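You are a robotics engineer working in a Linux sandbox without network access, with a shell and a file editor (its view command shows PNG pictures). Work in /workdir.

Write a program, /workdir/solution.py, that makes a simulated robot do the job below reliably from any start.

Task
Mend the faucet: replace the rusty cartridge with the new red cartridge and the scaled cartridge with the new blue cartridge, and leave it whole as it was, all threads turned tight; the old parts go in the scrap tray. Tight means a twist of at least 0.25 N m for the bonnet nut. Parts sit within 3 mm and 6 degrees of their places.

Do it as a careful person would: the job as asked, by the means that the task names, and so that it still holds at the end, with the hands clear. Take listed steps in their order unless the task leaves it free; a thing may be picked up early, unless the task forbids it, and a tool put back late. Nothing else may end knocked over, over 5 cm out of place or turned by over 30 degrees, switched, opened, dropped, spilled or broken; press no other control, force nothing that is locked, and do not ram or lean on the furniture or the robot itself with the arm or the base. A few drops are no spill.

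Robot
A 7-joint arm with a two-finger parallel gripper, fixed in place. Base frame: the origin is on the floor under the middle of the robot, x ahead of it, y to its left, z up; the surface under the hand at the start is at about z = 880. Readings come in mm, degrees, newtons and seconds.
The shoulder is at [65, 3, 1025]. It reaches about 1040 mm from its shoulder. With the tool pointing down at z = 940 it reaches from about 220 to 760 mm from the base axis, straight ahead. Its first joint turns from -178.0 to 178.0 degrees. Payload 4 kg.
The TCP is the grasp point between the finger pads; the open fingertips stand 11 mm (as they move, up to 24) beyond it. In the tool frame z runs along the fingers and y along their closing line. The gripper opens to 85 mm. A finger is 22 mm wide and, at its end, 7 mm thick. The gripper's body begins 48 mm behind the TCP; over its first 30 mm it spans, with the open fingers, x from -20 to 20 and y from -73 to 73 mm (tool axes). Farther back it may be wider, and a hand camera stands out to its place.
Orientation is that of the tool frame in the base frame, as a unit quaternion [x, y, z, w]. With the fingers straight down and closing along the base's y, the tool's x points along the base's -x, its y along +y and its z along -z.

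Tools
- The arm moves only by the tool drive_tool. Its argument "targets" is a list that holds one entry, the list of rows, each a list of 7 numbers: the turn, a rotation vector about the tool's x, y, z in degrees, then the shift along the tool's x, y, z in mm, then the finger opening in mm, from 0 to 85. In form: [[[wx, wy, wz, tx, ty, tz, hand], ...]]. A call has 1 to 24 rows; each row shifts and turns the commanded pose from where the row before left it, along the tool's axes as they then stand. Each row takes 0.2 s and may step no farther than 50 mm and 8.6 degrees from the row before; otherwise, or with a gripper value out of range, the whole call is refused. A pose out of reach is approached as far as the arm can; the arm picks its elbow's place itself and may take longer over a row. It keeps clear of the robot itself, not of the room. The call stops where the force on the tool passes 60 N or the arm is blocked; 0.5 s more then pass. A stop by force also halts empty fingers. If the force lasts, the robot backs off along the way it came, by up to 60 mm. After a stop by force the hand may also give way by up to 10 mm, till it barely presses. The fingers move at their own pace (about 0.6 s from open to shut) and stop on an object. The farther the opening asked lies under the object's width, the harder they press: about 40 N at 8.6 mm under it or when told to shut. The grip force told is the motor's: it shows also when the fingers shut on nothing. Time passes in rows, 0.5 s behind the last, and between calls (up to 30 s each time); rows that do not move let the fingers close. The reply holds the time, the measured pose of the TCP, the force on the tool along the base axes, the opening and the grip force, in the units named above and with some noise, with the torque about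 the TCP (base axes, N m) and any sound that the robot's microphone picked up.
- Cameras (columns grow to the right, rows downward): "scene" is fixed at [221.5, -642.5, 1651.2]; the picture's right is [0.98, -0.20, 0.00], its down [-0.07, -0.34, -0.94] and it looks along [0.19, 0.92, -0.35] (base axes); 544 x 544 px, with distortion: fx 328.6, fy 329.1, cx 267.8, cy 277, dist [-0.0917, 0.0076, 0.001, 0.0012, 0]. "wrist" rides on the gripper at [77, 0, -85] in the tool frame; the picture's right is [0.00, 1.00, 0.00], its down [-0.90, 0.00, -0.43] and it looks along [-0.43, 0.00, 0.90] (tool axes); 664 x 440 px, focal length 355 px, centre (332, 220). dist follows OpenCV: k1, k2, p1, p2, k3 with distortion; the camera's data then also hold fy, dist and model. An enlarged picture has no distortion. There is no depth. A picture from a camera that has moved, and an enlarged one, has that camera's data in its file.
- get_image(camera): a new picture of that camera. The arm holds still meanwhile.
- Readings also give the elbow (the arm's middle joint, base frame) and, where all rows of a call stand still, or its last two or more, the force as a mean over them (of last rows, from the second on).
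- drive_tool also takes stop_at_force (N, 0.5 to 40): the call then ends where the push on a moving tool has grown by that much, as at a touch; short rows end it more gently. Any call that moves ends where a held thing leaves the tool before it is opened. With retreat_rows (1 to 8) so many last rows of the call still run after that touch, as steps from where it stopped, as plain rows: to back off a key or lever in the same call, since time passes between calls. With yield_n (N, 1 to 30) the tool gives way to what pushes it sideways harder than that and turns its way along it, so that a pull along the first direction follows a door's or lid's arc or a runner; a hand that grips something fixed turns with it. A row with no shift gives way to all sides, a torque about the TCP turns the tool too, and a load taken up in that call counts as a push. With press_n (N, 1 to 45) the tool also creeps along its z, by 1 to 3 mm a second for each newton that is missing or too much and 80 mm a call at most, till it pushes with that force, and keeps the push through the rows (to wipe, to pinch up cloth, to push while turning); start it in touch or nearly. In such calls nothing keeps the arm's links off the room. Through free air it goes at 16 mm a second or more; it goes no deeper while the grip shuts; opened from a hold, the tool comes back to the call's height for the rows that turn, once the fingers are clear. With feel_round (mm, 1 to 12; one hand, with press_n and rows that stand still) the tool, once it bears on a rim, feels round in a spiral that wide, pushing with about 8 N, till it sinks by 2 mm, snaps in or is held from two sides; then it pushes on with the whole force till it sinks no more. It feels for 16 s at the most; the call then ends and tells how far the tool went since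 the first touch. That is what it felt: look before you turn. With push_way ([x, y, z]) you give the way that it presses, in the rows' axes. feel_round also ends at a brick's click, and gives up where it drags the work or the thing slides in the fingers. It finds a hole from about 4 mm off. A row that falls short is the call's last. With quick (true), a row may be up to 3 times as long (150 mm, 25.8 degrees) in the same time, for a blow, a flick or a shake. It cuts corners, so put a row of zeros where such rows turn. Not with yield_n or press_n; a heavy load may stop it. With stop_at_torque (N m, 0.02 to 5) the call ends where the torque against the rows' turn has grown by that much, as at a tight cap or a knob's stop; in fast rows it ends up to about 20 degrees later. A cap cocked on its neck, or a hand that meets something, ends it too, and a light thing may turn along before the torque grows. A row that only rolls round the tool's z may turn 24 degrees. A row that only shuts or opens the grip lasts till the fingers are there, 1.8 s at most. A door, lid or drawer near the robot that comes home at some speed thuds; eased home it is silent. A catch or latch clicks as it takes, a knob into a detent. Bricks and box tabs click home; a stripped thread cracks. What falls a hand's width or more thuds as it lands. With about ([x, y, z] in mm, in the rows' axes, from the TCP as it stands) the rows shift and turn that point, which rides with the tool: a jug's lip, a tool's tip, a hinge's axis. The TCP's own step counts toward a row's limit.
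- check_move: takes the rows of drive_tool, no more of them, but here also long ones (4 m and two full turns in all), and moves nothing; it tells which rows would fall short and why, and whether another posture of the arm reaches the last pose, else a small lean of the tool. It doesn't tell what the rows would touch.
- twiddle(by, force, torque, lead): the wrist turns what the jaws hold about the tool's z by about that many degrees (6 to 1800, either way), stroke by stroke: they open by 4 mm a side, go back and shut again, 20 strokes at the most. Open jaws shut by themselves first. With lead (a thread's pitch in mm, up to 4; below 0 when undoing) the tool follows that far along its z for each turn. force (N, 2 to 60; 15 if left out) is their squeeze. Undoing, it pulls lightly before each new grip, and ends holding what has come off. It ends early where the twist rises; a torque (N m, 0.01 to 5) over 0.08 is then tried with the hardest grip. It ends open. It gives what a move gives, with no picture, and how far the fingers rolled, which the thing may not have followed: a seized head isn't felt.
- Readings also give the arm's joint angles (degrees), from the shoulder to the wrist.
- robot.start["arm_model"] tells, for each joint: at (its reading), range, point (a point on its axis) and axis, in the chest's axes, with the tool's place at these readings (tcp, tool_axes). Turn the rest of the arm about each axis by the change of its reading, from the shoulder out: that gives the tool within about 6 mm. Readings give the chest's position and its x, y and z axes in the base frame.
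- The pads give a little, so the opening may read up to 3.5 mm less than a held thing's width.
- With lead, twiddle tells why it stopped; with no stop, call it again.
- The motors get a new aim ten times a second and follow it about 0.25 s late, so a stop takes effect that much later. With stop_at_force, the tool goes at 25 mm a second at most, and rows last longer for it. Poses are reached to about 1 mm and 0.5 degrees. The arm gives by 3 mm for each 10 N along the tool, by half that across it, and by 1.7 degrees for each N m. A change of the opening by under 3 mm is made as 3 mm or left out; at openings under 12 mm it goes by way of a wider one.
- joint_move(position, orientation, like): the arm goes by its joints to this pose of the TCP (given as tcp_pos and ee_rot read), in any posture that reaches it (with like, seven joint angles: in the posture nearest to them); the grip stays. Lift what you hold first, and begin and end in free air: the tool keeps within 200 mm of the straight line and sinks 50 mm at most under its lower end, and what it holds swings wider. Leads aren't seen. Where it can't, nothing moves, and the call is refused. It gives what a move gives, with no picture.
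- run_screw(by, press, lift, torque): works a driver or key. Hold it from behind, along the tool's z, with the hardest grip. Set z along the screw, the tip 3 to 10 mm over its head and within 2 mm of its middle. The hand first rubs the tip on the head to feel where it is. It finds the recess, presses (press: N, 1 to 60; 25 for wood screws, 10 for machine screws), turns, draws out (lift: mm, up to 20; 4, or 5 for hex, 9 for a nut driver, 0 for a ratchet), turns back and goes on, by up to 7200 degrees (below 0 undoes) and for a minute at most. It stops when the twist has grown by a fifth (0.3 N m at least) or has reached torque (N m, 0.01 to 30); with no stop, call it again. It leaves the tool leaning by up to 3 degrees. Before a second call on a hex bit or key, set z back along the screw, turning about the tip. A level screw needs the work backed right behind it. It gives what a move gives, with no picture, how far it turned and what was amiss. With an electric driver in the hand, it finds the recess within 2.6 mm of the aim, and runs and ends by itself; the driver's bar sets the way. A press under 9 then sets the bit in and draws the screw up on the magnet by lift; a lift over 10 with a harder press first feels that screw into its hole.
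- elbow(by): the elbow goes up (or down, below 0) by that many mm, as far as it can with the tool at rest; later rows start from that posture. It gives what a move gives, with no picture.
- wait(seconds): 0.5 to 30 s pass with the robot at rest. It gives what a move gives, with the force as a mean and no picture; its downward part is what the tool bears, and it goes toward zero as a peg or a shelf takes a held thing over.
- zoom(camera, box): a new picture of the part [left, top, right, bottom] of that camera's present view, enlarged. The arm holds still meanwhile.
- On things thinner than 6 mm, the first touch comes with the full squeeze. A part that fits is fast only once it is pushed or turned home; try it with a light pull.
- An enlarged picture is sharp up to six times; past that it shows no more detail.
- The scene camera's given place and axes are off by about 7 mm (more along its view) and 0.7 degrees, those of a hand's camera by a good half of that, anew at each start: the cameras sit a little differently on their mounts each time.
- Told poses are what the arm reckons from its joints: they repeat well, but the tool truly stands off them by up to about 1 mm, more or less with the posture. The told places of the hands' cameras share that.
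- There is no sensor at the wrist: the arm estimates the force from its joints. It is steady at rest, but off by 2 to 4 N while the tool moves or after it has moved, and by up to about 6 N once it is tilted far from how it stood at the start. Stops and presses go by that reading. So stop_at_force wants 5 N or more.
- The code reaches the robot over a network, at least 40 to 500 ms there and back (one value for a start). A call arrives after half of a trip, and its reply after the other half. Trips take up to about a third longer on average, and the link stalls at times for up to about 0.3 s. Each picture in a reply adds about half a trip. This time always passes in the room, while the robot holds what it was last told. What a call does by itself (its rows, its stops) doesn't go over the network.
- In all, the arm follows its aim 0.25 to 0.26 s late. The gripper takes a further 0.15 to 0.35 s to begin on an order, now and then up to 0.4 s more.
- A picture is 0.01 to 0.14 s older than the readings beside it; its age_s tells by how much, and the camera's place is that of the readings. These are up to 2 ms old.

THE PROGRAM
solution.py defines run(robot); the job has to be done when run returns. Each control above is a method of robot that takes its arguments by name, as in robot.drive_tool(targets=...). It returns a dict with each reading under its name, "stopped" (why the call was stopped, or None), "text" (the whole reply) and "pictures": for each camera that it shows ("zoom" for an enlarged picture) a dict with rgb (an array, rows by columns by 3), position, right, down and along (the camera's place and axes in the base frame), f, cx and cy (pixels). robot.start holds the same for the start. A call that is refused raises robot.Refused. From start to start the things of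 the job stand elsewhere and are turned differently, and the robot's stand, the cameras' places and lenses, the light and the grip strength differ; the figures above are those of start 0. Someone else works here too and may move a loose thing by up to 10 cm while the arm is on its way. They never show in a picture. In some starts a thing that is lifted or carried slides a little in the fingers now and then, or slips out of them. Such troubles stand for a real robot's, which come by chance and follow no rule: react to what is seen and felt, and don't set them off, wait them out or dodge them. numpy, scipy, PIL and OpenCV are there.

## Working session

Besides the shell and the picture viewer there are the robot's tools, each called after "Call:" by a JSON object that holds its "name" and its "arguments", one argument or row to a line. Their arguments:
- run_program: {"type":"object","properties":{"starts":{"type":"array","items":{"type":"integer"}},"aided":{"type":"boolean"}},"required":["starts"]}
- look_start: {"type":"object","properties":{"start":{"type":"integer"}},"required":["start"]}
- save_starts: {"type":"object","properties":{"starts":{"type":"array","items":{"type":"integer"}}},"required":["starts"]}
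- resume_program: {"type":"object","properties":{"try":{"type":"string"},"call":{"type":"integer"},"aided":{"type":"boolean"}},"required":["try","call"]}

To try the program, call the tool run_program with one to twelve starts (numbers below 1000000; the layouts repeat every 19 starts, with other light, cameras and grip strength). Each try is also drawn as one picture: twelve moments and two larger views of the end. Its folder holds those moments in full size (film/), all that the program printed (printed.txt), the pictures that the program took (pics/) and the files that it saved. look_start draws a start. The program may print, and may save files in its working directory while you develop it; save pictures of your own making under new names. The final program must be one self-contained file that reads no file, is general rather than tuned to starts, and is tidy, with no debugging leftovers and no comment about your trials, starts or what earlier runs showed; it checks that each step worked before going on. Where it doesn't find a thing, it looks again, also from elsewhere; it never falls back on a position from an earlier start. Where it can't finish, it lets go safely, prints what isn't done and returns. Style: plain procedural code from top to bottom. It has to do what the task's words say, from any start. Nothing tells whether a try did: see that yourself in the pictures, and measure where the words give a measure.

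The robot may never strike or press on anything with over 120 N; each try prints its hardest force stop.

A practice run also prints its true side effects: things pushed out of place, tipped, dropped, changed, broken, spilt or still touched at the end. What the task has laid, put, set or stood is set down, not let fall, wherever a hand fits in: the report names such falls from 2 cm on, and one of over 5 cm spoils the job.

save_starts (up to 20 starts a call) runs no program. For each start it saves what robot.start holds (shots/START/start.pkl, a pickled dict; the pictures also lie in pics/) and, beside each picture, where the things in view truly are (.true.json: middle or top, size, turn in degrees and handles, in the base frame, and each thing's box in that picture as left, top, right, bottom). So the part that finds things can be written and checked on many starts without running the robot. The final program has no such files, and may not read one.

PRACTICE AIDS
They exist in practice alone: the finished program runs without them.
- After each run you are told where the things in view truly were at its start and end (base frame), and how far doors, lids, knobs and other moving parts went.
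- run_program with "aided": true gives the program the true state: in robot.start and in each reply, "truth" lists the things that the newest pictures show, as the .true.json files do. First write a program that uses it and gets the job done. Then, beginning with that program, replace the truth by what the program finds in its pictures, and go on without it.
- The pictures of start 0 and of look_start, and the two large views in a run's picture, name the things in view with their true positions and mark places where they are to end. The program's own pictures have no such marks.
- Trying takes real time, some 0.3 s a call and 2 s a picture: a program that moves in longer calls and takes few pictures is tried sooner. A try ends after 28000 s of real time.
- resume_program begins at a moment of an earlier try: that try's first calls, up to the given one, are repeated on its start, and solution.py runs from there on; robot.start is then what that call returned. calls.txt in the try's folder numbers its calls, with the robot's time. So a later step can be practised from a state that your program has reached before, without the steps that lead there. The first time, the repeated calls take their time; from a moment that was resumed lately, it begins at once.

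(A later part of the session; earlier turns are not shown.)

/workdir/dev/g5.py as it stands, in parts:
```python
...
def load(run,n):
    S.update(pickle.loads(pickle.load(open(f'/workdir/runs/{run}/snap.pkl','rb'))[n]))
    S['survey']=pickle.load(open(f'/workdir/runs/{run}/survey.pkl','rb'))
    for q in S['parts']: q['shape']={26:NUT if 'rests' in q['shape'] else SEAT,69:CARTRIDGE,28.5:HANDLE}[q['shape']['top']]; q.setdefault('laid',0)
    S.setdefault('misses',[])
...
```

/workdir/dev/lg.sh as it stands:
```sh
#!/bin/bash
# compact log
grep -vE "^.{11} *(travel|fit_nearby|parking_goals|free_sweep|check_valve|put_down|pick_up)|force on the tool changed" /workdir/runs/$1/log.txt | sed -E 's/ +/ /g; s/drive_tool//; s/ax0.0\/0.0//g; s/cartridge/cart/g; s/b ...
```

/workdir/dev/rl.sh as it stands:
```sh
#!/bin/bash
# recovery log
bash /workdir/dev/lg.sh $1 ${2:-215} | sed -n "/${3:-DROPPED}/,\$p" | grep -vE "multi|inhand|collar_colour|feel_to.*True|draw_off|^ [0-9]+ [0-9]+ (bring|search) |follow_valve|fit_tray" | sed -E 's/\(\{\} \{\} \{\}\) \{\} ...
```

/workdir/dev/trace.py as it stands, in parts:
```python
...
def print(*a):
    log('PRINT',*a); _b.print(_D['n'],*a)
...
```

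```bash
cd /workdir && cat src/h_carry.py
```

```text
# ---------------------------------------------------------------- picking up and putting down

def points_of(part):
    return part_points(part['shape'], part['foot'], part['axes'])


def clear_height(place, without=None):
    """The height at which a fingertip or a foot passes over this place."""
    if place in S['valves']:
        return 14 + max(part['foot'][2] + part['shape']['top'] for part in parts_at(place) if part is not without)
    if place == 'astray':
        under = [side for side, valve in S['valves'].items() if apart(valve['seat']['foot'], without['foot']) < 45]
        return max([40 + points_of(without)[:, 2].min()] + [clear_height(side) for side in under])
    return S['bench'] + 14 + (TRAY_HEIGHT if place == 'tray' else 0)


def effort(p, R):
    return abs(last_joint(p, R) - last_joint(S['p'], S['R']))


def hazard(blocks, points, poses):
    """A cost for the hand in these poses, for coming near things or near a failed try; without end if it cannot be there."""
    p, R = poses[0]
    if not all(reachable(*pose) for pose in poses) or p[2] + (points[points[:, 2] < -20] @ R[2]).min() < S['bench'] + 3:
        return np.inf
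    spare = room(blocks, points, poses, 2)
    misses = sum(np.linalg.norm(p - q) < 25 and R[:, 2] @ Q[:, 2] > 0.95 and abs(R[:, 1] @ Q[:, 1]) > 0.9 for q, Q in S['misses'])
    return 150 * max(11 - spare, 0) + 200 * cluttered(points, p, R) + 1500 * misses if spare > 2 else np.inf


def best_placing(part, grasp, place, goals):
    """The best way to set down a part that is held by this grasp: cost, hand pose, and which goal."""
    blocks = obstacles([part] + (parts_at(place) if place in S['valves'] else []))
    offset, axes = grasp['hold']
    stand, upright = offset + axes @ grasp['stance'][0], axes @ grasp['stance'][1]
    lift = (clear_height(place, part) - goals[0][0][2]) * UP
    points, options = hand_points(grasp['open']), []
    for spot, spin in goals:
        R = turn(spin * UP) @ upright.T
        p = spot - R @ stand
        if grasp['spins'] is None or abs(wrap(spin - grasp['spins'])) < 40:
            options.append((2 * apart(spot, goals[0][0]) + 0.4 * effort(p, R), p, R, (spot, spin)))
    best = (np.inf, None, None, None)
    for cost, p, R, goal in sorted(options, key=lambda option: option[0]):
        if cost < best[0] and reachable(p + lift, R):
            best = min(best, (cost + hazard(blocks, points, [(p, R), (p + lift, R)]), p, R, goal), key=lambda way: way[0])
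    return best


def approaches(part):
    """Tool axes for gripping a part, each with the direction that is to end upward: its own z, or else another."""
    axes = part['axes']
    axis = axes[:, 2]
    if abs(axis[2]) < 0.7:
        frames = [hand_axes(bearing(axis) + twist) for twist in (0, 180, 90, 270)]
    else:
        twists = (0, 180, 15, -15, 165, -165, 90, -90) if part['shape'] is HANDLE else range(0, 360, 10)
        frames = [axes @ turn([0 if axis[2] > 0 else 180, 0, 0]) @ hand_axes(twist) for twist in twists]
    for frame in frames:
        ups = [axis]
        if abs(axis[2]) < 0.7:
            ups.append(unit(UP - axis * axis[2]))
        elif axis[2] < 0:
            ups = [-axis]
            if part['shape'] is not HANDLE or abs(frame[:, 1] @ axes[:, 0]) > 0.7:
                ups += [frame[:, 0], -frame[:, 0]]
        for pitch in range(-60, 61, 12):
            R = frame @ turn([0, pitch, 0])
            yield from ((R, up) for up in ups if min(-R[2, 2], -R[:, 2] @ up) > 0.48 and abs(R[:, 1] @ up) < 0.3)


def grasps(part):
    """Ways to grip a part and then to stand it up or lay it down, each with a cost."""
    shape, foot, axes = part['shape'], part['foot'], part['axes']
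    points, tilted = points_of(part), abs(axes[2, 2]) < 0.7
    for R, up in approaches(part):
        line, lay = R[:, 1], up @ axes[:, 2] < 0.5
        by_lever = shape is HANDLE and abs(line @ axes[:, 0]) > 0.7
        endwise = by_lever or abs(line @ axes[:, 2]) > 0.7
        stance = (np.zeros(3), np.eye(3))
        if lay:
            spot = points.mean(0) + ((points - points.mean(0)) @ up).min() * up
            level = axes[:, 2] if abs(up @ axes[:, 2]) < 0.5 else axes[:, 0]
            stance = ((spot - foot) @ axes, axes.T @ np.column_stack([level, np.cross(up, level), up]))
        leans = np.degrees(np.arccos(np.clip([-R[2, 2], -R[:, 2] @ up], -1, 1)))
        cost = 15 * leans.sum() + 20 * np.ptp(leans) + 2000 * abs(line[2]) + 1000 * endwise
        cost += lay * (2500 + 2000 * part['laid'] + 4000 * (up[2] > 0.9 and not tilted))
        if shape is HANDLE and not endwise:
            cost += 1150 * abs(line @ axes[:, 0])
        for index, (height, width) in enumerate(shape['grips']):
            p = foot + (20 if by_lever and tilted else height) * axes[:, 2]
            if endwise:
                span = (points - p) @ line
                p, width = p + (span.min() + span.max()) / 2 * line, np.ptp(span)
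            tips = np.array([(x, y, fingertip(width) - 0.5) for x in (-11, 11) for y in (-width / 2, width / 2)]) @ R.T
            for way in (UP, up):
                p = p + way * max((points @ way).min() + 1 - ((p + tips) @ way).min(), 0)
            grasp = {'p': p, 'R': R, 'hold': ((foot - p) @ R, R.T @ axes), 'stance': stance, 'width': width,
                     'plain': not (index or endwise or lay), 'lay': lay,
                     'spins': faucet_line() - 90 if lay and tilted else None}
            if shape is HANDLE and part['place'] in S['valves']:
                cost += 12 * max(apart(p - HAND_LENGTH * R[:, 2], SHOULDER) - STRONG_REACH, 0)
            for slack in (17, 8):
                yield cost + 600 * index + 60 * (17 - slack) + effort(p, R), dict(grasp, open=min(width + slack, 85))


def best_grasp(part, place, goals):
    """The plainest grasp that has room both here and at the goal, or None."""
    blocks, best = obstacles(beside(part)), (np.inf, None)
    top = max(points_of(part)[:, 2].max() + 14, clear_height(part['place'], part))
    for cost, grasp in sorted(grasps(part), key=lambda option: option[0]):
        p, R = grasp['p'], grasp['R']
        if cost >= best[0] or not (grasp['plain'] or {place, part['place']}.isdisjoint(S['valves'])):
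            continue
        grasp['above'] = above = at_height(p, top + TIP + 3)
        cost += hazard(blocks, hand_points(grasp['open']), [(p, R), ((p + above) / 2, R), (above, R)])
        cost += 100 * np.clip(10 - room(blocks, hand_points(grasp['width']), [(p + 80 * UP, R)]), 0, 15)
        if cost < best[0]:
            best = min(best, (cost + best_placing(part, grasp, place, goals)[0], grasp), key=lambda option: option[0])
    return best[1]


def draw_off(part):
    """Free the held part from its valve by a light pull, else by short brisk ones. Tells whether it came."""
    p, R = S['p'], S['R']
    if feel_to(p + 8 * UP, R, force=10):
        return True
    for step in () if part['shape'] is NUT else (6, 9, 17):
        move(p + 16 * UP, R, step)
        if S['p'][2] - p[2] > 12 and S['force'][2] > -12:
            return True
        move(p, R, step=4)
    return False


def pick_up(part, grasp):
    """Take a part by this grasp and lift it clear."""
    source, p, R, above = part['place'], grasp['p'], grasp['R'], grasp['above']
    S['grip'] = grasp['open']
    S['misses'].append((p, R))
    travel(above, R)
    if source != 'astray':
        found = sight(part, 6)
        if not found or (source in S['valves'] and apart(found[0], part['foot']) > 2.5):
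            raise Trouble(f"the {part['name']} has moved")
        if source not in S['valves']:
            p, above = p + found[0] - part['foot'], above + found[0] - part['foot']
            part['foot'], part['axes'] = found
    settle(above, R)
    if not feel_to(p, R):
        move(above, R)
        raise Trouble(f"the fingers met something on their way round the {part['name']}")
    settle(p, R)
    if abs(set_grip(0) - grasp['width']) < 4:
        offset = (part['foot'] - S['p']) @ S['R']
        grasp.update(width=S['width'], hold=(np.array([offset[0], grasp['hold'][0][1], offset[2]]), S['R'].T @ part['axes']))
        clear = S['p'] + (clear_height(source, part) - points_of(part)[:, 2].min()) * UP
        S['held'] = part
        part.update(place='hand', grasp=grasp)
        if source in ('bench', 'tray') or draw_off(part):
            S['misses'].pop()
            part['laid'] = part['laid'] + 1 if grasp['lay'] else 0
            return move(clear, R, step=5)
        S['held'], part['place'] = None, source
    set_grip(grasp['open'])
    move(above, R)
    if part['shape'] is NUT and source in S['valves']:
        turn_nut(source, 360)
    raise Trouble(f"the {part['name']} did not come along")


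def has_slid(part):
    """See whether the held part has slid between the fingers; if so, take note of how it sits now."""
    shape, (offset, axes) = part['shape'], part['grasp']['hold']
    view = look_closely(S['p'] + S['R'] @ (offset + shape['top'] / 2 * axes[:, 2]), 72 if shape is HANDLE else 42)
    p, R = S['p'], S['R']
    foot, axes = p + R @ offset, R @ axes
    shifts, turns = R.T[[0, 2]], [R[:, 1], axes[:, 2]] if shape is HANDLE else [R[:, 1]]
    near = fit_finely([view], shape, foot, axes, shifts, turns)
    pivots = [turn(pitch * R[:, 1]) for pitch in range(-24, 25, 6)]
    far = max((fit_shift(view, shape, p + Q @ (foot - p), Q @ axes, 14, R[:, [0, 2, 1]]) for Q in pivots),
              key=lambda fit: fit[0])
    far = fit_finely([view], shape, *far[1:], shifts, turns)
    share, new_foot, new_axes = far if far[0] > near[0] + 0.08 else near
    slid = share > 0.4 and (np.linalg.norm(new_foot - foot) > 3 or angle_between(axes, new_axes) > 3.5)
    if slid:
        part['grasp']['hold'] = ((new_foot - p) @ R, R.T @ new_axes)
    return slid


def hover(part, place, goals):
    """Carry the held part to just over the best of the goals: the hand's pose for setting it down, and that goal."""
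    _, p, R, goal = best_placing(part, part['grasp'], place, goals)
    if goal is None:
        raise Trouble(f"the hand has no room to put the {part['name']} down")
    above = p + (clear_height(place) - goal[0][2]) * UP
    S['misses'].append((p, R))
    travel(above, R)
    S['misses'].pop()
    settle(above, R)
    return p, R, goal


def put_down(part, place, goals):
    """Carry the held part to one of the goals, lower it by touch and let go."""
    shape, grasp, on_valve = part['shape'], part['grasp'], place in S['valves']
    p, R, goal = hover(part, place, goals)
    if has_slid(part):
        if on_valve:
            raise Trouble(f"the {part['name']} has slid in the fingers")
        p, R, goal = hover(part, place, sorted(goals, key=lambda other: apart(other[0], goal[0])))
    if place == 'tray' and tray_has_moved(look()):
        raise Trouble('the scrap tray has moved')
    above, down = S['p'], [float(x) for x in -R[2]]
    feel_to(p - 5 * UP, R)
    if on_valve and S['p'][2] - p[2] > 4.5:
        drive([[0] * 6] * 2, press_n=12, feel_round=3, push_way=down)
    if S['p'][2] - p[2] > (4.5 if on_valve else 8):
        move(above, R, step=5)
        S['misses'].append((p, R))
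        raise Trouble(f"the {part['name']} met something on its way down")
    if on_valve and shape is not NUT:
        drive([[0] * 6] * 10, press_n=15, push_way=down)
        move(S['p'] + 0.3 * UP * max(S['force'][2] - 3, 0))
    part.update(foot=p + R @ grasp['hold'][0], axes=R @ grasp['hold'][1])
    S['held'], part['place'] = None, place if part['axes'][2, 2] > 0.99 else 'astray'
    set_grip(grasp['open'])
    move(at_height(S['p'], max(clear_height(place), points_of(part)[:, 2].max() + 14) + TIP + 3))


def goals_at(part, place):
    if place == 'bench':
        return parking_goals(part)
    if place == 'tray':
        find_tray()
        return tray_goals(part)
    check_valve(place)
    if part['shape'] is CARTRIDGE:
        find_ports(part)
    return valve_goals(part, place)


def carry(part, place):
    """Take a part one stage nearer to its place: straight there, else by way of the bench. Tells where it went."""
    if S['held']:
        goal = 'bench' if place in S['valves'] or part['grasp']['lay'] else place
        put_down(part, goal, goals_at(part, goal))
        return goal
    direct = part['place'] == 'bench' if place in S['valves'] else place == 'tray' and part['place'] != 'astray'
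    for goal in [place] * direct + ['bench']:
        goals = goals_at(part, goal)
        grasp = best_grasp(part, goal, goals)
        if grasp:
            pick_up(part, grasp)
            put_down(part, goal, goals)
            return goal
    if place == 'tray' and within_tray(middle_of(part)):
        part['place'] = place
        return place
    raise Trouble(f"the hand has no room to take the {part['name']}")


def bring(part, place):
    """Take a part to the bench, the tray or a valve, and see that it is there."""
    went = None if place in S['valves'] else place
    for _ in range(12):
        try:
            if not S['held']:
                locate(part)
                if part['place'] == place and (went == place or place == 'bench'):
                    return
            went = None
            went = carry(part, place)
        except Trouble as trouble:
            print(f'Trying again: {trouble}.')
    raise Trouble(f"the {part['name']} could not be brought to its place")
```

```bash
cd /workdir && cat src/g_find.py src/i_screw.py src/z_run.py
```

```text
# ---------------------------------------------------------------- finding the other things

def known_pixels(view):
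    """Where the parts whose places are known show in this view."""
    mask = np.zeros(view['rgb'].shape[:2], np.uint8)
    for part in S['parts']:
        if part['place'] not in ('hand', 'lost'):
            points = part_points(part['shape'], part['foot'], part['axes'])
            cv2.fillConvexPoly(mask, cv2.convexHull(project(view, points).astype(np.int32)), 1)
    return cv2.dilate(mask, np.ones((11, 11))) > 0


def bare_pixels(view):
    """Where the picture shows bare bench: wide, smooth stretches of one hue."""
    light, slope = light_and_slope(view)
    _, patches, stats, _ = cv2.connectedComponentsWithStats((slope > 0.28).astype(np.uint8))
    rough = ((patches > 0) & (stats[patches, cv2.CC_STAT_AREA] > 60)) | (light.max(-1) < 7.5)
    hue, unclipped = light / light.mean(-1, keepdims=True), light.max(-1) < 15.6
    usual = np.median(hue[~rough & unclipped & (light.min(-1) > 9)], 0)
    rough |= unclipped & (np.linalg.norm(hue - usual, axis=-1) > 0.045)
    _, patches, stats, _ = cv2.connectedComponentsWithStats(cv2.erode((~rough).astype(np.uint8), np.ones((5, 5))))
    return ((patches > 0) & (stats[patches, cv2.CC_STAT_AREA] > 4000)).astype(np.float32)


def survey():
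    """Take wide pictures of the bench all round the faucet, to compare later ones with."""
    S['survey'] = []
    for along, front in ((190, 85), (190, -140), (0, -140), (-180, -140), (-180, 85), (0, 85)):
        place = on_faucet(along, front)
        view_from(place, 20, 320, [azimuth(place)])
        view = look()
        S['survey'].append(dict(view, known=known_pixels(view)))


def map_clutter():
    """Note how high other things stand on the bench: up to where some surveyed picture sees bare bench past them."""
    grid = level_grid(on_faucet(0, 0), 480, 4)
    bare = [bare_pixels(view) for view in S['survey']]
    solid, heights = (distances(obstacles(), grid + 2 * UP) > 14) & ~within_tray(grid), 0
    for height in range(2, 70, 8):
        for view, mask in zip(S['survey'], bare):
            solid &= sample(mask, project(view, grid + height * UP)) < 0.5
        heights += np.float32(8) * solid
    S['clutter'] = (grid[0, 0], heights)


def overviews():
    """Each surveyed picture with a new one from the same pose."""
    S['grip'] = 85
    rise = max(S['bench'] + 200 - S['p'][2], 0)
    move(at_height(S['p'], min(S['p'][2] + rise, ceiling(S['p'], S['R']))))
    for before in S['survey']:
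        travel(*before['hand'][:2])
        yield before, look()


def in_tray(x, y, height=0.0):
    middle, yaw = S['tray']
    return at_height(middle, S['bench'] + height) + x * heading(yaw) + y * heading(yaw + 90)


def within_tray(point):
    middle, yaw = S['tray']
    return (np.abs((point - middle) @ heading(np.array([yaw, yaw + 90])).T) < TRAY_HALF).all(-1)


def fit_tray(view):
    """Where the yellow tray fits best in this view: score, middle and direction."""
    grid, shade = level_grid(on_faucet(0, 0), 460, 4), tint(view['rgb'], 'yellow')
    yellow, seen = 1.0, True
    for level in (grid + 3 * UP, grid + (TRAY_HEIGHT - 1) * UP):
        pixels = project(view, level)
        yellow = np.minimum(yellow, np.clip(8 * sample(shade, pixels) - 3.2, -1, 1))
        seen = seen & in_picture(view, pixels) & ((level - view['p']) @ view['R'][:, 2] > 0)
    patch, fits = level_grid(np.zeros(3), 120, 4), []
    for yaw in range(0, 180, 3):
        beyond = (np.abs(patch @ heading(np.array([yaw, yaw + 90])).T) - TRAY_HALF).max(-1)
        inner, outer = beyond < 0, (beyond > 0) & (beyond < 20)
        score = cv2.filter2D(yellow * seen, -1, (inner / inner.sum() - 0.5 * outer / outer.sum()).astype(np.float32))
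        fits.append((score.max(), grid.reshape(-1, 3)[score.argmax()], yaw))
    return max(fits, key=lambda fit: fit[0])


def tray_has_moved(view):
    """Whether this view shows bench where the tray was, or the tray where it was not. The dark hand tells nothing."""
    x, y, _ = level_grid(np.zeros(3), 120, 5).reshape(-1, 3).T
    beyond = np.maximum(np.abs(x) - TRAY_HALF[0], np.abs(y) - TRAY_HALF[1])
    pixels = project(view, in_tray(x[:, None], y[:, None], TRAY_HEIGHT / 2))
    rgb = sample(view['rgb'], pixels)
    yellow, telling = tint(rgb, 'yellow') > 0.4, in_picture(view, pixels) & (rgb.max(-1) > 100)
    wrong = np.where(yellow, beyond > 16, beyond < -12)
    return np.sum(wrong & telling) > 0.4 * np.sum(yellow & telling)


def find_tray():
    """Look straight at the tray where it was last seen, and all round if it is not there."""
    seen = S['tray'] = S['tray'] or max((fit_tray(view) for view in S['survey']), key=lambda fit: fit[0])[1:]
    for _ in range(3):
        view_from(seen[0], 22, 300)
        score, *seen = fit_tray(look())
        if score > 0.85:
            for part in parts_at('tray') if apart(seen[0], S['tray'][0]) > 8 else ():
                part['foot'] = seen[0] + turn(wrap(seen[1] - S['tray'][1], 180) * UP) @ (part['foot'] - S['tray'][0])
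            S['tray'] = seen
            return
        seen = max((fit_tray(view) for _, view in overviews()), key=lambda fit: fit[0])[1:]
    raise Trouble('the scrap tray is not to be seen')


def middle_of(part):
    return part['foot'] + part['shape']['top'] / 2 * part['axes'][:, 2]


def parts_at(place):
    return [part for part in S['parts'] if part['place'] == place]


def beside(part):
    """The part, and all that shares its valve with it."""
    return parts_at(part['place']) if part['place'] in S['valves'] else [part]


def top_of(side):
    return max(parts_at(side), key=lambda part: (part['shape']['seated'], part['shape']['top']))


def bare_shape(part):
    """What shows of the part's shape: a valve hides a cartridge's body."""
    shape = part['shape']
    if shape is CARTRIDGE and part['place'] in S['valves']:
        return {'drums': shape['drums'][1:], 'circles': shape['circles'][:1]}
    return shape


def sight(part, reach):
    """Look for a standing part from here, within reach of its known place: its foot and axes, or None."""
    view = look_closely(middle_of(part), reach + (55 if part['shape'] is HANDLE else 32))
    share, foot, axes = fit_nearby(view, bare_shape(part), part['foot'], part['axes'], reach)
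    return (foot, axes) if share > 0.4 else None


def shift_valve(side, shift):
    for part in parts_at(side):
        part['foot'] = part['foot'] + shift


def follow_valve(side):
    """Look at the valve's top part, from two sides if it seems shifted. Tells by how much, or None if it is not seen."""
    top, shifts, yaws = top_of(side), [], ()
    for _ in range(3):
        view_from(middle_of(top), 20, 150, yaws, parts_at(side))
        found = sight(top, 10)
        yaws = yaw_and_lean(S['R'])[0] + np.array([-120, 120])
        if found:
            top['axes'] = found[1]
            shifts.append(found[0] - top['foot'])
            if np.linalg.norm(shifts[-1]) < 0.9:
                return 0.0
        if len(shifts) == 2:
            shift_valve(side, np.mean(shifts, 0))
            return np.linalg.norm(np.mean(shifts, 0))
    return None


def refind_faucet():
    """Find the stand again after it was shifted: the two valves' top parts at their spacing."""
    fits = {side: [] for side in S['valves']}
    for side, found in fits.items():
        top = top_of(side)
        shape = {key: bare_shape(top)[key] for key in ('drums', 'circles')}
        for front in (-60, 60):
            view_from(middle_of(top) + front * heading(faucet_line() + 90), 15, 260, [faucet_line()], parts_at(side))
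            view = look()
            for foot in level_grid(top['foot'], 120, 40).reshape(-1, 3):
                share, foot, _ = fit_shift(view, shape, foot, np.eye(3), 22)
                found.append((share, foot - top['foot']))
    pairs = [(hot[0] * cold[0], hot[1], cold[1]) for hot in fits['hot'] for cold in fits['cold']
             if abs(apart(cap_of('hot') + hot[1], cap_of('cold') + cold[1]) - VALVE_SPACING) < 5]
    score, *shifts = max(pairs, key=lambda pair: pair[0], default=[0])
    if score > 0.2:
        for side, shift in zip(('hot', 'cold'), shifts):
            shift_valve(side, shift)


def check_valve(side):
    """Make sure that the valve's top part is there, and follow the faucet if it has shifted."""
    shift = follow_valve(side)
    if shift is None:
        refind_faucet()
    if shift is None or shift > 3:
        shifts = {each: follow_valve(each) for each in S['valves']}
        if shifts[side] is None:
            top = top_of(side)
            if top['shape'] is not SEAT:
                top['place'] = 'lost'
            raise Trouble(f"the {top['name']} is not to be seen on the faucet")


def coloured_spots(view, colour):
    """Places where something of this colour shows at the height of a cartridge's collar, other than the caps."""
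    shade = cv2.GaussianBlur(tint(view['rgb'], colour), (0, 0), 3)
    caps = project(view, [middle_of(valve['handle']) + 14 * UP for valve in S['valves'].values()])
    pixels = [pixel for pixel in peaks(shade, 0.45, 8, 25)[0] if np.linalg.norm(caps - pixel, axis=1).min() > 15]
    points = on_plane(view, np.reshape(pixels, (-1, 2)), S['bench'] + 33)
    return [point for point in points if apart(point, on_faucet(0, 0)) < 400 and distances(obstacles(), point) > 8]


def find_cartridge(part):
    """Find a new cartridge among the spots of its colour, the nearest to the faucet first."""
    spots = [spot for view in S['survey'] for spot in coloured_spots(view, part['colour'])]
    for spot in sorted(spots, key=lambda spot: apart(spot, on_faucet(0, 0)))[:8]:
        part['foot'] = at_height(spot, S['bench'])
        view_from(middle_of(part), 20, 190)
        found = sight(part, 16)
        if found:
            part.update(foot=found[0], place='bench')
            return
    search(part)


def news(before, view, colour):
    """How much there is round each pixel that was not there before, or that has the colour."""
    light, slope = light_and_slope(view)
    pixels = np.dstack(np.meshgrid(np.arange(light.shape[1]), np.arange(light.shape[0])))
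    source = project(before, on_plane(view, pixels, S['bench'] + 20))
    old = sample(light_and_slope(before)[0], source)
    old += np.median(light - old, axis=(0, 1))
    change = np.maximum(light - cv2.dilate(old, np.ones((5, 5))), cv2.erode(old, np.ones((5, 5))) - light).max(-1)
    new = (change > 0.8) & (cv2.dilate(slope, np.ones((9, 9))) > 0.4) & in_picture(before, source) & ~before['known']
    if colour:
        new |= tint(view['rgb'], colour) > 0.45
    return cv2.GaussianBlur((new & ~known_pixels(view)).astype(np.float32), (0, 0), 14, borderType=cv2.BORDER_CONSTANT)


def changed_spots(part):
    """Places on the bench or the stand where something new shows, each with how clearly."""
    grid = level_grid(on_faucet(0, 0, 18), 450, 5)
    local = (grid - on_faucet(0, 0)) @ turn(faucet_line() * UP)
    grid[(np.abs(local[..., :2]) < STAND[1][:2]).all(-1), 2] += STAND[2][2] - 4
    seen = np.sort([sample(news(before, view, part['colour']), project(view, grid)) for before, view in overviews()], 0)
    score = (seen[-1] + 0.5 * seen[-2] + 0.25 * seen[-3]) * (np.linalg.norm(grid - SHOULDER, axis=-1) < 760)
    return [(height, grid[row, column]) for (column, row), height in zip(*peaks(score, 0.12, 8, 13))]


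def collar_colour(views, foot, axes):
    """Red or blue if a cartridge at this pose shows that colour, else None."""
    ring = heading(np.arange(0, 360, 15.0)) @ axes.T
    pixels = []
    for view in views:
        facing = ring[ring @ unit(view['p'] - foot) > 0]
        points = foot + np.vstack([13 * facing + 32 * axes[:, 2], 15 * facing + 29 * axes[:, 2]])
        pixels.extend(sample(view['rgb'], project(view, points)))
    return next((colour for colour in ('red', 'blue') if np.median(tint(np.array(pixels), colour)) > 0.3), None)


def identify(part, spot):
    """Look at a spot from three sides for a part in any pose. Tells whether it is there, and notes how."""
    shape, side, bench = part['shape'], part['side'], S['bench']
    part['place'], S['grip'] = 'lost', 85
    seat = S['valves'][side]['seat']['foot']
    on_valve = apart(spot, seat) < 14
    views, yaws = [], ()
    for _ in range(3):
        view_from(spot, 32, 240, yaws, parts_at(side) if on_valve else ())
        views.append(look_closely(spot, 80))
        yaws = [yaw_and_lean(views[0]['hand'][1])[0] + 120 * len(views)]
    if on_valve:
        levels = bench + shape['seated'] + np.arange(0, 31 if shape is not NUT else 55, 3)
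    else:
        levels = bench + np.array([46, 50, 54, 58, 62] if spot[2] > bench + 45 else [4] if within_tray(spot) else [0])
    share, foot, axes = fit_anyhow(views, shape, spot, levels)
    if share < 0.4 or (shape is CARTRIDGE and collar_colour(views, foot, axes) != part['colour']):
        return False
    if any(other['place'] != 'lost' and other['shape'] is shape and np.linalg.norm(other['foot'] - foot) < 20
           for other in S['parts']):
        return False
    part.update(foot=foot, axes=axes, place='astray')
    if axes[2, 2] > 0.992:
        upright = turn(bearing(axes[:, 0]) * UP)
        if apart(foot, seat) < 2.5:
            part.update(foot=at_height(seat, foot[2]), axes=upright, place=side)
        elif foot[2] < bench + 8:
            place = 'tray' if within_tray(foot) else 'bench'
            part.update(foot=at_height(foot, bench + TRAY_FLOOR * (place == 'tray')), axes=upright, place=place)
    return True


def search(part):
    """Find a part that is not where it was left: on its valve, or wherever the bench has changed."""
    part['place'], last = 'lost', part['foot']
    on_valve = S['valves'][part['side']]['seat']['foot'] + (part['shape']['seated'] - SEAT['seated'] + 25) * UP
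    spots = changed_spots(part) + [(0.6 if apart(last, on_valve) < 60 else 0.2, on_valve)]
    for _, spot in sorted(spots, key=lambda entry: apart(entry[1], last) / 1500 - entry[0]):
        if identify(part, spot):
            return
    raise Trouble(f"the {part['name']} is not to be seen")


def find_ports(part):
    """Turn the cartridge's axes to its two dark ports, seen from the side."""
    angles, yaws, seen, brass = np.arange(360.0), (), [], []
    for _ in range(3):
        view_from(part['foot'] + 14 * UP, 42, 250, yaws, [part])
        view = look_closely(part['foot'] + 14 * UP, 25)
        rough = fit_shift(view, CARTRIDGE, part['foot'], part['axes'], 3, view['R'])
        share, foot, _ = fit_finely([view], CARTRIDGE, *rough[1:], view['R'].T[:2])
        if share < 0.45:
            raise Trouble(f"the {part['name']} has moved")
        ring = foot + 11.3 * heading(angles) + np.arange(12.5, 16)[:, None, None] * UP
        facing = (np.abs(wrap(angles - bearing(view['p'] - foot))) < 52) & in_sight(view, ring[0])
        r, g, b = sample(view['rgb'], project(view, ring[:, facing])).mean(0).T
        seen.extend(angles[facing])
        brass.extend((r - b) / (r + g + b + 30))
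        unseen = np.setdiff1d(angles % 180, np.array(seen) % 180)
        if len(unseen) < 10:
            break
        gap = bearing(heading(2 * unseen).sum(0)) / 2
        yaws = (gap, gap + 180)
    spins = np.arange(0, 180, 0.5)
    inside = np.clip((22.5 - np.abs(wrap(np.array(seen) - spins[:, None], 180))) / 2, 0, 1)
    match = [-np.corrcoef(port, brass)[0, 1] if port.std() else 0 for port in inside]
    if max(match) < 0.6:
        raise Trouble(f"the ports of the {part['name']} do not show")
    part['axes'] = turn(spins[np.argmax(match)] * UP)


def locate(part):
    """Find exactly where a part is now."""
    if part['place'] in S['valves']:
        return check_valve(part['place'])
    if part['place'] == 'lost' or (part['place'] == 'astray' and not identify(part, middle_of(part))):
        search(part)
    if part['place'] in ('bench', 'tray'):
        S['grip'] = 85
        view_from(middle_of(part), 20, 190, without=[part])
        found = sight(part, 14)
        if not found:
            part['place'] = 'lost'
            raise Trouble(f"the {part['name']} has moved")
        part['foot'], part['axes'] = found


def free_bench(near):
    """Look behind the faucet, near a place. Tells for a grid of points how far each is from any unknown thing."""
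    middle, line = on_faucet(0, -135), heading(faucet_line())
    view_from(middle + 0.4 * ((near - middle) @ line) * line, 24, 340, [faucet_line() + 90])
    view, grid = look(), level_grid(middle, 300, 2)
    pixels = project(view, grid)
    shaded = sample(cv2.dilate(known_pixels(view).astype(np.float32), np.ones((41, 41))), pixels) > 0.9
    bare = (sample(bare_pixels(view), pixels) > 0.9) | (shaded & (clutter_height(grid) < 4))
    return grid[0, 0], 2 * cv2.distanceTransform(bare.astype(np.uint8), cv2.DIST_L2, 5)


def parking_goals(part):
    """Feet and spins for standing a part on bare bench behind the faucet."""
    corner, free = free_bench(part['foot'])
    spots = np.array([on_faucet(along, front) for along in range(-220, 221, 10) for front in range(-220, -89, 10)])
    blocks = obstacles([part])
    bare, clear = sample(free, (spots - corner)[:, :2] / 2), distances(blocks, spots + 20 * UP)
    cost = np.hypot(*(spots - part['foot']).T[:2]) - 4 * np.minimum(bare, 55) - 4 * np.minimum(clear, 65)
    usable = (bare > 28) & (clear > 40) & np.array([NEAREST + 30 < apart(spot, SHOULDER) < 620 for spot in spots])
    goals = []
    for spot in spots[usable][np.argsort(cost[usable])][:12]:
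        for spin in range(0, 360, 15):
            tip = spot + 55 * heading(spin)
            if part['shape'] is not HANDLE or min(sample(free, (tip - corner)[:2] / 2), distances(blocks, tip + 20 * UP)) > 18:
                goals.append((spot, spin))
    if not goals:
        raise Trouble(f"there is no room on the bench for the {part['name']}")
    return goals


def tray_goals(part):
    """Feet and spins for standing a part in the tray, clear of the walls and of what is in it."""
    spots = [in_tray(x, y, TRAY_FLOOR) for x in (-18, 0, 18) for y in (-36, 0, 36)]
    spots = [spot for spot in spots if all(apart(spot, other['foot']) > 50 for other in parts_at('tray') if other is not part)]
    return [(spot, spin) for spot in sorted(spots, key=lambda spot: apart(spot, SHOULDER)) for spin in range(0, 360, 20)]


def valve_goals(part, side):
    """Feet and spins for a part on its valve: the lever outward, the ports across the faucet, the nut on its thread."""
    shape, line = part['shape'], faucet_line()
    foot = at_height(S['valves'][side]['seat']['foot'], S['bench'] + shape['seated'])
    if shape is HANDLE:
        return [(foot, line if side == 'hot' else line + 180)]
    if shape is CARTRIDGE:
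        return [(foot, line + 90), (foot, line - 90)]
    return [(foot + THREAD_LENGTH * UP, spin) for spin in range(0, 360, 15)]


# ---------------------------------------------------------------- turning the nuts

def free_sweep(side):
    """The first and last yaw of the widest roll that the open hand can make round this valve's nut."""
    p = at_height(S['valves'][side]['seat']['foot'], S['bench'] + NUT['seated'] + NUT_GRIP)
    blocks, points = obstacles(parts_at(side)), hand_points(NUT_OPENING)
    sweeps = [[]]
    for yaw in azimuth(p) + np.arange(5 - ROLL_RANGE, ROLL_RANGE, 5):
        if room(blocks, points, [(p, hand_axes(yaw))]) > 9:
            sweeps[-1].append(yaw)
        else:
            sweeps.append([])
    widest = max(sweeps, key=len)
    if len(widest) < 10:
        raise Trouble(f'the hand has no room to turn the {side} bonnet nut')
    return widest[0], widest[-1]


def turn_nut(side, angle):
    """Turn a nut stroke by stroke: undo it by this angle, or (below 0) do it up till it is tight. Tells if it is."""
    nut, way = S['valves'][side]['nut'], np.sign(angle)
    first, last = free_sweep(side)[::int(way)]
    seated = S['bench'] + NUT['seated']
    S['grip'] = NUT_OPENING
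    if apart(S['p'], nut['foot']) > 3:
        travel(at_height(nut['foot'], clear_height(side) + TIP), hand_axes(first))
    move(at_height(nut['foot'], S['p'][2]), hand_axes(first))
    if not feel_to(nut['foot'] + NUT_GRIP * UP):
        move(at_height(S['p'], clear_height(side) + TIP))
        raise Trouble(f"the fingers met something on their way round the {nut['name']}")
    turned, stops = 0.0, 0
    while turned < abs(angle) - 5 and stops < 2:
        settle(nut['foot'] + NUT_GRIP * UP, hand_axes(first))
        if abs(set_grip(0) - NUT_WIDTH) > 4:
            break
        if way > 0:
            stroke, stopped = roll(min(last - first, angle - turned), 14, THREAD_PITCH)
        else:
            drive([[0, 0, 0, 0, 0, 1.0]])
            stroke, stopped = roll(last - first, 10 if turned + first - last < 750 else 3.4, THREAD_PITCH,
                                   stop_at_torque=TIGHT_TORQUE * (1 if turned < 1400 else 0.7))
        turned += stroke
        stops = (stops + 1 if stroke < 25 else 1) if stopped else 0
        height = nut['foot'][2] + way * stroke / 360 * THREAD_PITCH
        nut['foot'] = at_height(nut['foot'], np.clip(height, seated, seated + THREAD_LENGTH))
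        set_grip(NUT_OPENING)
        if turned < abs(angle) - 5 and stops < 2:
            roll(-way * max(stroke, 1), 22)
    move(at_height(S['p'], clear_height(side) + TIP))
    if stops == 2:
        nut['foot'] = at_height(nut['foot'], seated)
    return stops == 2 and turned > 600


# ---------------------------------------------------------------- the job

def fit_nut(side):
    """Put the nut on and turn it tight; if it does not run true, take it off and begin anew."""
    nut = S['valves'][side]['nut']
    for _ in range(3):
        bring(nut, side)
        if turn_nut(side, -2000):
            return check_valve(side)
        print(f"Trying again: the {nut['name']} did not come tight.")
        turn_nut(side, 360)
    raise Trouble(f"the {nut['name']} does not come tight")


def press_cap(side):
    """Press a handle down with the fingertips. Tells whether it snapped in, or sits as low as it did at first."""
    for force in (25, 45, 45, 45):
        met = touch_cap(side)
        home = met and force > 25 and S['p'][2] < S['touches'][side] + 0.55
        if met and not home:
            home = 'snap' in drive([[0] * 6] * 12, press_n=force)['text'].partition('heard')[2]
        move(cap_of(side) + (TIP + 30) * UP, step=8)
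        if home or not met:
            break
    set_grip(85)
    return home


def fit_handle(side):
    """Put the handle on and press it home, with its lever as it was."""
    handle = S['valves'][side]['handle']
    for _ in range(3):
        bring(handle, side)
        home = press_cap(side)
        check_valve(side)
        if home and abs(wrap(bearing(handle['axes'][:, 0]) - valve_goals(handle, side)[0][1])) < 4:
            return
        print(f"Trying again: the {handle['name']} does not sit as it should.")
    raise Trouble(f"the {handle['name']} does not go home")


def mend(side):
    valve = S['valves'][side]
    bring(valve['handle'], 'bench')
    check_valve(side)
    turn_nut(side, 1100)
    bring(valve['nut'], 'bench')
    bring(valve['old'], 'tray')
    bring(valve['new'], side)
    fit_nut(side)
    fit_handle(side)


def let_go():
    """Lower whatever is still in the hand till it rests on something, open, and rise clear."""
    if S['held']:
        S['held'] = None
        feel_to(at_height(S['p'], S['bench'] + TIP))
        set_grip(min(S['width'] + 12, 85))
    move(at_height(S['p'], min(max(S['p'][2] + 60, S['bench'] + 200), ceiling(S['p'], S['R']))))


def list_undone():
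    if not S['valves']:
        print('Neither cartridge is replaced.')
    for side, valve in S['valves'].items():
        for key, place in (('old', 'tray'), ('new', side), ('nut', side), ('handle', side)):
            if valve[key]['place'] != place:
                print(f"The {valve[key]['name']} is not in its place.")


def run(robot):
    S.update(robot=robot, mount=np.zeros(6), bench=880.0, grip=85, held=None, tray=None, valves={},
             misses=[], clutter=(np.zeros(3), np.zeros((2, 2), np.float32)))
    note(robot.start)
    lens = view_of(robot.start['pictures']['wrist'])
    S.update(lens=lens, eye=(lens['p'] - S['p']) @ S['R'], eye_axes=S['R'].T @ lens['R'], eye_offset=np.zeros(3))
    try:
        measure_faucet()
        survey()
        find_tray()
        for valve in S['valves'].values():
            find_cartridge(valve['new'])
        map_clutter()
        for side in S['valves']:
            mend(side)
        find_tray()
        for valve in S['valves'].values():
            bring(valve['old'], 'tray')
        print('Both cartridges are replaced, the faucet is whole again and the old parts are in the scrap tray.')
    except (Trouble, robot.Refused) as trouble:
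        print(f'Not finished: {trouble}.')
        list_undone()
    let_go()
```

```bash
cd /workdir && ls runs/036_start6 | head -30; ls runs/036_start6/pics | tail -30; cat dev/g2.py; cat dev/y3.py; bash dev/rl.sh 036_start6 200 | head -60 | tail -35
```

```text
calls.txt
clutter.pkl
film
film.png
log.txt
meta.pkl
pics
printed.txt
snap.pkl
solution.py
survey.pkl
706_wrist.json
706_wrist.png
709_wrist.json
709_wrist.png
712_zoom.json
712_zoom.png
715_zoom.json
715_zoom.png
719_zoom.json
719_zoom.png
722_wrist.json
722_wrist.png
737_zoom.json
737_zoom.png
745_zoom.json
745_zoom.png
748_zoom.json
748_zoom.png
752_zoom.json
752_zoom.png
754_wrist.json
754_wrist.png
763_zoom.json
763_zoom.png
766_zoom.json
766_zoom.png
768_zoom.json
768_zoom.png
771_wrist.json
771_wrist.png
exec(open('/workdir/dev/env.py').read())
ims=[]
for run,lo,hi in eval(sys.argv[1]):
    M=pickle.load(open(f'/workdir/runs/{run}/meta.pkl','rb'))
    for n in M:
        if lo<=n<=hi:
            v,m=shot(run,n); ims.append(label(v['rgb'].copy(),f'{run} {n}'))
sheet(ims,int(sys.argv[2]) if len(sys.argv)>2 else 4,maxw=int(sys.argv[3]) if len(sys.argv)>3 else 1800)

_rng=[None]; _plan={'at':None}; _done=set()
_bring=bring
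def bring(part,place):
    _plan['want']=_rng[0].random()<0.45 and not(place=='tray' and part['place']=='tray')
    _plan['left']=_rng[0].uniform(5,90)
    return _bring(part,place)
_follow=follow
def follow(poses,**o):
    if S['held'] and _plan.get('want') and not o:
        part=S['held']; rows,p,R,k=[],S['p'],S['R'],None
        for goal in poses:
            for q,Q in poses_between(p,R,*goal,step=45.0):
                _plan['left']-=np.linalg.norm(q-p)
                if k is None and _plan['left']<0: k=len(rows)
                rows.append([*map(float,Rotation.from_matrix(R.T@Q).as_rotvec(degrees=True)),*map(float,R.T@(q-p)),0.0]); p,R=q,Q
        if k is not None:
            _plan['want']=False; k=min(k,20); rows=(rows+[[0.0]*7]*3)[:k+3]
            rows=[r[:6]+[float(S['width']+12)*(i>=k)] for i,r in enumerate(rows)]
            note(S['robot'].drive_tool(targets=[rows])); log('DROPPED',part['name'],S['p'],k)
            S['grip']=S['width']; rest(3); p=S['p']; S['held']=None; part.update(place='lost',foot=p)
            raise Trouble('dropped '+part['name'])
    return _follow(poses,**o)
_mend=mend
def mend(side):
    if side==_plan['side']:
        _mend(side); log('SIDE DONE'); raise Trouble('side done')
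_r3=_run
def _run(robot):
    _rng[0]=np.random.default_rng(int(abs(robot.start['tcp_pos'][0]*10+robot.start['joint angles'][0]*1000))+SEED)
    _plan['side']=['hot','cold'][int(_rng[0].integers(2))]
    _r3(robot)
_id=identify
_cnt=[0]
def identify(part,spot):
    _cnt[0]+=1
    if _cnt[0]>35: raise RuntimeError('dev limit')
    return _id(part,spot)
def list_undone(): pass
SEED=2
 235 394 sight hot nut 6 -> ([ 535.09 -215.5 961.55] ax-44.9/0.0) T[535.0, -217.0, 974.0] yaw155.0 tilt0 z[961.0, 987.0] 
 250 416 has_slid hot nut -> False hold [ 0.18 0. 24.65] pitch -0.1 | p [ 392.89 -243.2 918.65] ax40.2/0.6 T[392.0, -245.0, 907.0] yaw141.0 tilt1 z[894.0, 920.0] 
 254 422 feel_to [ 392.84 -242.72 899.7 ] ax40.4/0.2 -> False at [ 392.9 -242.9 904.8] F [-2.4 0.9 -0.1] 
 260 428 sight hot nut 14 -> ([ 392.63 -243.54 880.05] ax-60.0/0.0) T[392.0, -244.0, 893.0] yaw141.0 tilt0 z[880.0, 906.0] 
 262 431 sight rusty cart 10 -> ([ 535.21 -215.41 944.05] ax-44.9/0.0) T[535.0, -216.0, 979.0] yaw135.0 tilt0 z[944.0, 1013.0] 
 262 431 find_tray
 264 433 best_grasp rusty cart tray [162] -> {} p [ 535.6 -215.34 1005.55] z [ 0. 0. -1.] yaw 85 w 9.6/27 lay False 
 267 436 sight rusty cart 6 -> ([ 535.42 -215.61 944.05] ax-44.9/0.0) T[535.0, -216.0, 979.0] yaw135.0 tilt0 z[944.0, 1013.0] 
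 285 458 has_slid rusty cart -> False hold [-0.4 0. 61.85] pitch 0.1 | p [ 596. -331.39 986. ] ax70.1/0.3 T[596.0, -333.0, 959.0] yaw120.0 tilt0 z[924.0, 994.0] 
 293 469 sight rusty cart 14 -> ([ 596.26 -332. 884.05] ax-60.0/0.0) T[596.0, -333.0, 919.0] yaw120.0 tilt0 z[884.0, 953.0] 
 296 474 sight red cart 14 -> ([240.97 -82.96 880.05] ) T[241.0, -84.0, 915.0] yaw93.0 tilt0 z[880.0, 949.0] 
 299 479 sight hot valve 10 -> ([ 535.5 -215.1 944.05] ax-44.9/0.0) - 
 304 488 find_ports red cart -> None spin 3.5 T[241.0, -84.0, 915.0] yaw93.0 tilt0 z[880.0, 949.0] 
 304 488 best_grasp red cart hot (([ 535.6 -215.34 944.05] 45.13) ([ 535.6 -215.34 944.05] -134.87)) -> {} p [240.97 -82.96 941.55] z [ 0. 0. -1.] yaw -106 w 9.6/27 lay False 
 306 490 sight red cart 6 -> ([240.88 -82.53 880.05] ax3.5/0.0) T[241.0, -84.0, 915.0] yaw93.0 tilt0 z[880.0, 949.0] 
 313 500 DROPPED red cart [240.8 -82.7 954. ] 2
 314 501 !! pick_up Trouble('dropped red cart')
 314 501 PRINT Trying again: dropped red cart.
 330 525 changed_spots red cart -> [8] 0.79[238. -84. 898.] 0.36[ 568. -179. 898.] 0.31[ 593. -299. 898.] 0.30[ 493. -264. 898.] 0.17[423. -99. 956.] 0.17[ 23. 91. 898.] 0.15[ 428. -219. 898.] 0.15[ 4
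 341 544 fit_anyhow  -> (0.70 [244.73 -87.09 881.03] ax-0.0/0.2) mid [244.66 -87.19 915.53] z [-0. -0. 1.] x [ 1. -0. 0.] cpu6.6
 341 544 identify red cart [238.48 -83.55 898.05] -> True bench T[244.0, -88.0, 915.0] yaw89.0 tilt0 z[880.0, 949.0] cpu7.2
 343 552 sight red cart 14 -> ([244.46 -86.89 880.05] ax-0.0/0.0) T[244.0, -88.0, 915.0] yaw89.0 tilt0 z[880.0, 949.0] 
 346 557 sight hot valve 10 -> ([ 535.45 -215.06 944.05] ax-44.9/0.0) - 
 351 565 find_ports red cart -> None spin 179.0 T[244.0, -88.0, 915.0] yaw89.0 tilt0 z[880.0, 949.0] 
 351 565 best_grasp red cart hot (([ 535.6 -215.34 944.05] 45.13) ([ 535.6 -215.34 944.05] -134.87)) -> {} p [244.46 -86.89 941.55] z [ 0. 0. -1.] yaw -111 w 9.6/27 lay False 
 354 568 sight red cart 6 -> ([244.63 -86.75 880.05] ax179.0/0.0) T[244.0, -88.0, 915.0] yaw89.0 tilt0 z[880.0, 949.0] 
 368 587 has_slid red cart -> False hold [-0.4 0. 61.35] pitch 0.1 | p [ 535.82 -215.94 1045.44] ax-64.6/0.3 T[536.0, -217.0, 1019.0] yaw135.0 tilt0 z[984.0, 1053.0] 
 371 593 feel_to [ 535.64 -215.68 1000.4 ] ax-65.0/0.1 -> False at [ 535.7 -215. 1005.7] F [-3.6 2.2 -0.7] 
 372 596 >  {'press_n': 15} stop: [] [ 535.4 -214.9 1005.6] F [-7.1 3.6 14.2] Tz 0.1 w 9.2 
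 378 602 sight red cart 10 -> ([ 535.75 -215.54 944.05] ax-134.9/0.0) T[535.0, -217.0, 979.0] yaw134.0 tilt0 z[944.0, 1013.0] 
 381 605 sight hot nut 14 -> ([ 393.09 -242.75 880.05] ax-60.0/0.0) T[392.0, -244.0, 893.0] yaw141.0 tilt0 z[880.0, 906.0] 
 385 610 sight red cart 10 -> ([ 535.75 -215.25 944.05] ax-134.9/0.0) T[535.0, -217.0, 979.0] yaw134.0 tilt0 z[944.0, 1013.0] 
 385 610 best_grasp hot nut hot [24] -> {} p [ 393.09 -242.75 904.55] z [ 0. 0. -1.] yaw -70 w 42.8/60 lay False 
 389 616 sight hot nut 6 -> ([ 392.6 -242.53 880.05] ax-60.0/0.0) T[392.0, -244.0, 893.0] yaw141.0 tilt0 z[880.0, 906.0] 
 398 628 DROPPED hot nut [ 392.3 -243.4 1022.8] 1
```

```bash
cd /workdir && bash dev/rl.sh 036_start6 200 | sed -n 60,75p; python3 - <<'E'
import pickle
M=pickle.load(open('runs/036_start6/meta.pkl','rb'))
print([k for k in M if 480<k<520])
E
python3 dev/g2.py "[('036_start6',484,515)]"
```

```text
 398 628 DROPPED hot nut [ 392.3 -243.4 1022.8] 1
 399 629 !! travel Trouble('dropped hot nut')
 399 629 !! put_down Trouble('dropped hot nut')
 399 629 PRINT Trying again: dropped hot nut.
 417 652 changed_spots hot nut -> [6] 1.36[ 403. -314. 898.] 0.30[ 588. -299. 898.] 0.29[ 493. -264. 898.] 0.18[ 358. -104. 898.] 0.18[ 413. -104. 956.] 0.18[ 23. 91. 898.] 
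 426 670 fit_anyhow  -> (0.44 [ 394.42 -320.81 902.85] ax56.9/89.6) mid [ 403.56 -311.56 902.94] z [0.7 0.71 0.01] x [ 0. 0.01 -1. ] cpu5.0
 426 670 identify hot nut [ 403.48 -313.55 898.05] -> True astray T[403.0, -313.0, 902.0] yaw-44.0 tilt90 z[875.0, 928.0] cpu5.2
 430 682 best_grasp hot nut -> {} p [ 411.64 -303.39 903.75] z [ 0. 0. -1.] yaw 45 w 42.8/60 lay True 
 447 708 has_slid hot nut -> True hold [-27.77 -0. 5.53] pitch 87.9 | p [ 368.53 -317.97 917.28] ax-105.0/0.5 T[371.0, -306.0, 914.0] yaw165.0 tilt90 z[887.0, 940.0] 
 464 730 fit_anyhow  -> (0.54 [ 376.61 -295.62 902.59] ax94.4/89.9) mid [ 373.34 -308.2 902.56] z [-0.25 -0.97 -0. ] x [-0. 0. -1.] cpu5.3
 464 730 identify hot nut [ 372.03 -306.01 901.4 ] -> True astray T[373.0, -309.0, 902.0] yaw165.0 tilt90 z[875.0, 928.0] cpu5.5
 466 738 best_grasp hot nut -> {} p [ 370.44 -319.32 903.2 ] z [ 0. 0. -1.] yaw 75 w 42.8/60 lay True 
 484 761 has_slid hot nut -> False hold [24.65 -0. 0.53] pitch -89.9 | p [ 369.3 -302.98 914.9 ] ax75.4/0.6 T[372.0, -293.0, 913.0] yaw165.0 tilt90 z[887.0, 939.0] 
 486 765 feel_to [ 368.94 -303.11 896.97] ax74.9/0.3 -> False at [ 369.5 -304. 903. ] F [-1. 1.2 0.5] 
 497 783 fit_anyhow  -> (0.55 [ 376.73 -279.61 901.84] ax-109.0/87.8) mid [ 373.23 -292.12 902.34] z [-0.27 -0.96 0.04] x [-0.01 -0.04 -1. ] cpu4.9
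 497 783 identify hot nut [ 372. -291.86 901.4 ] -> True astray T[373.0, -293.0, 902.0] yaw165.0 tilt90 z[875.0, 928.0] cpu5.1
[484, 492, 495, 497, 500, 510, 513, 515, 518]
```

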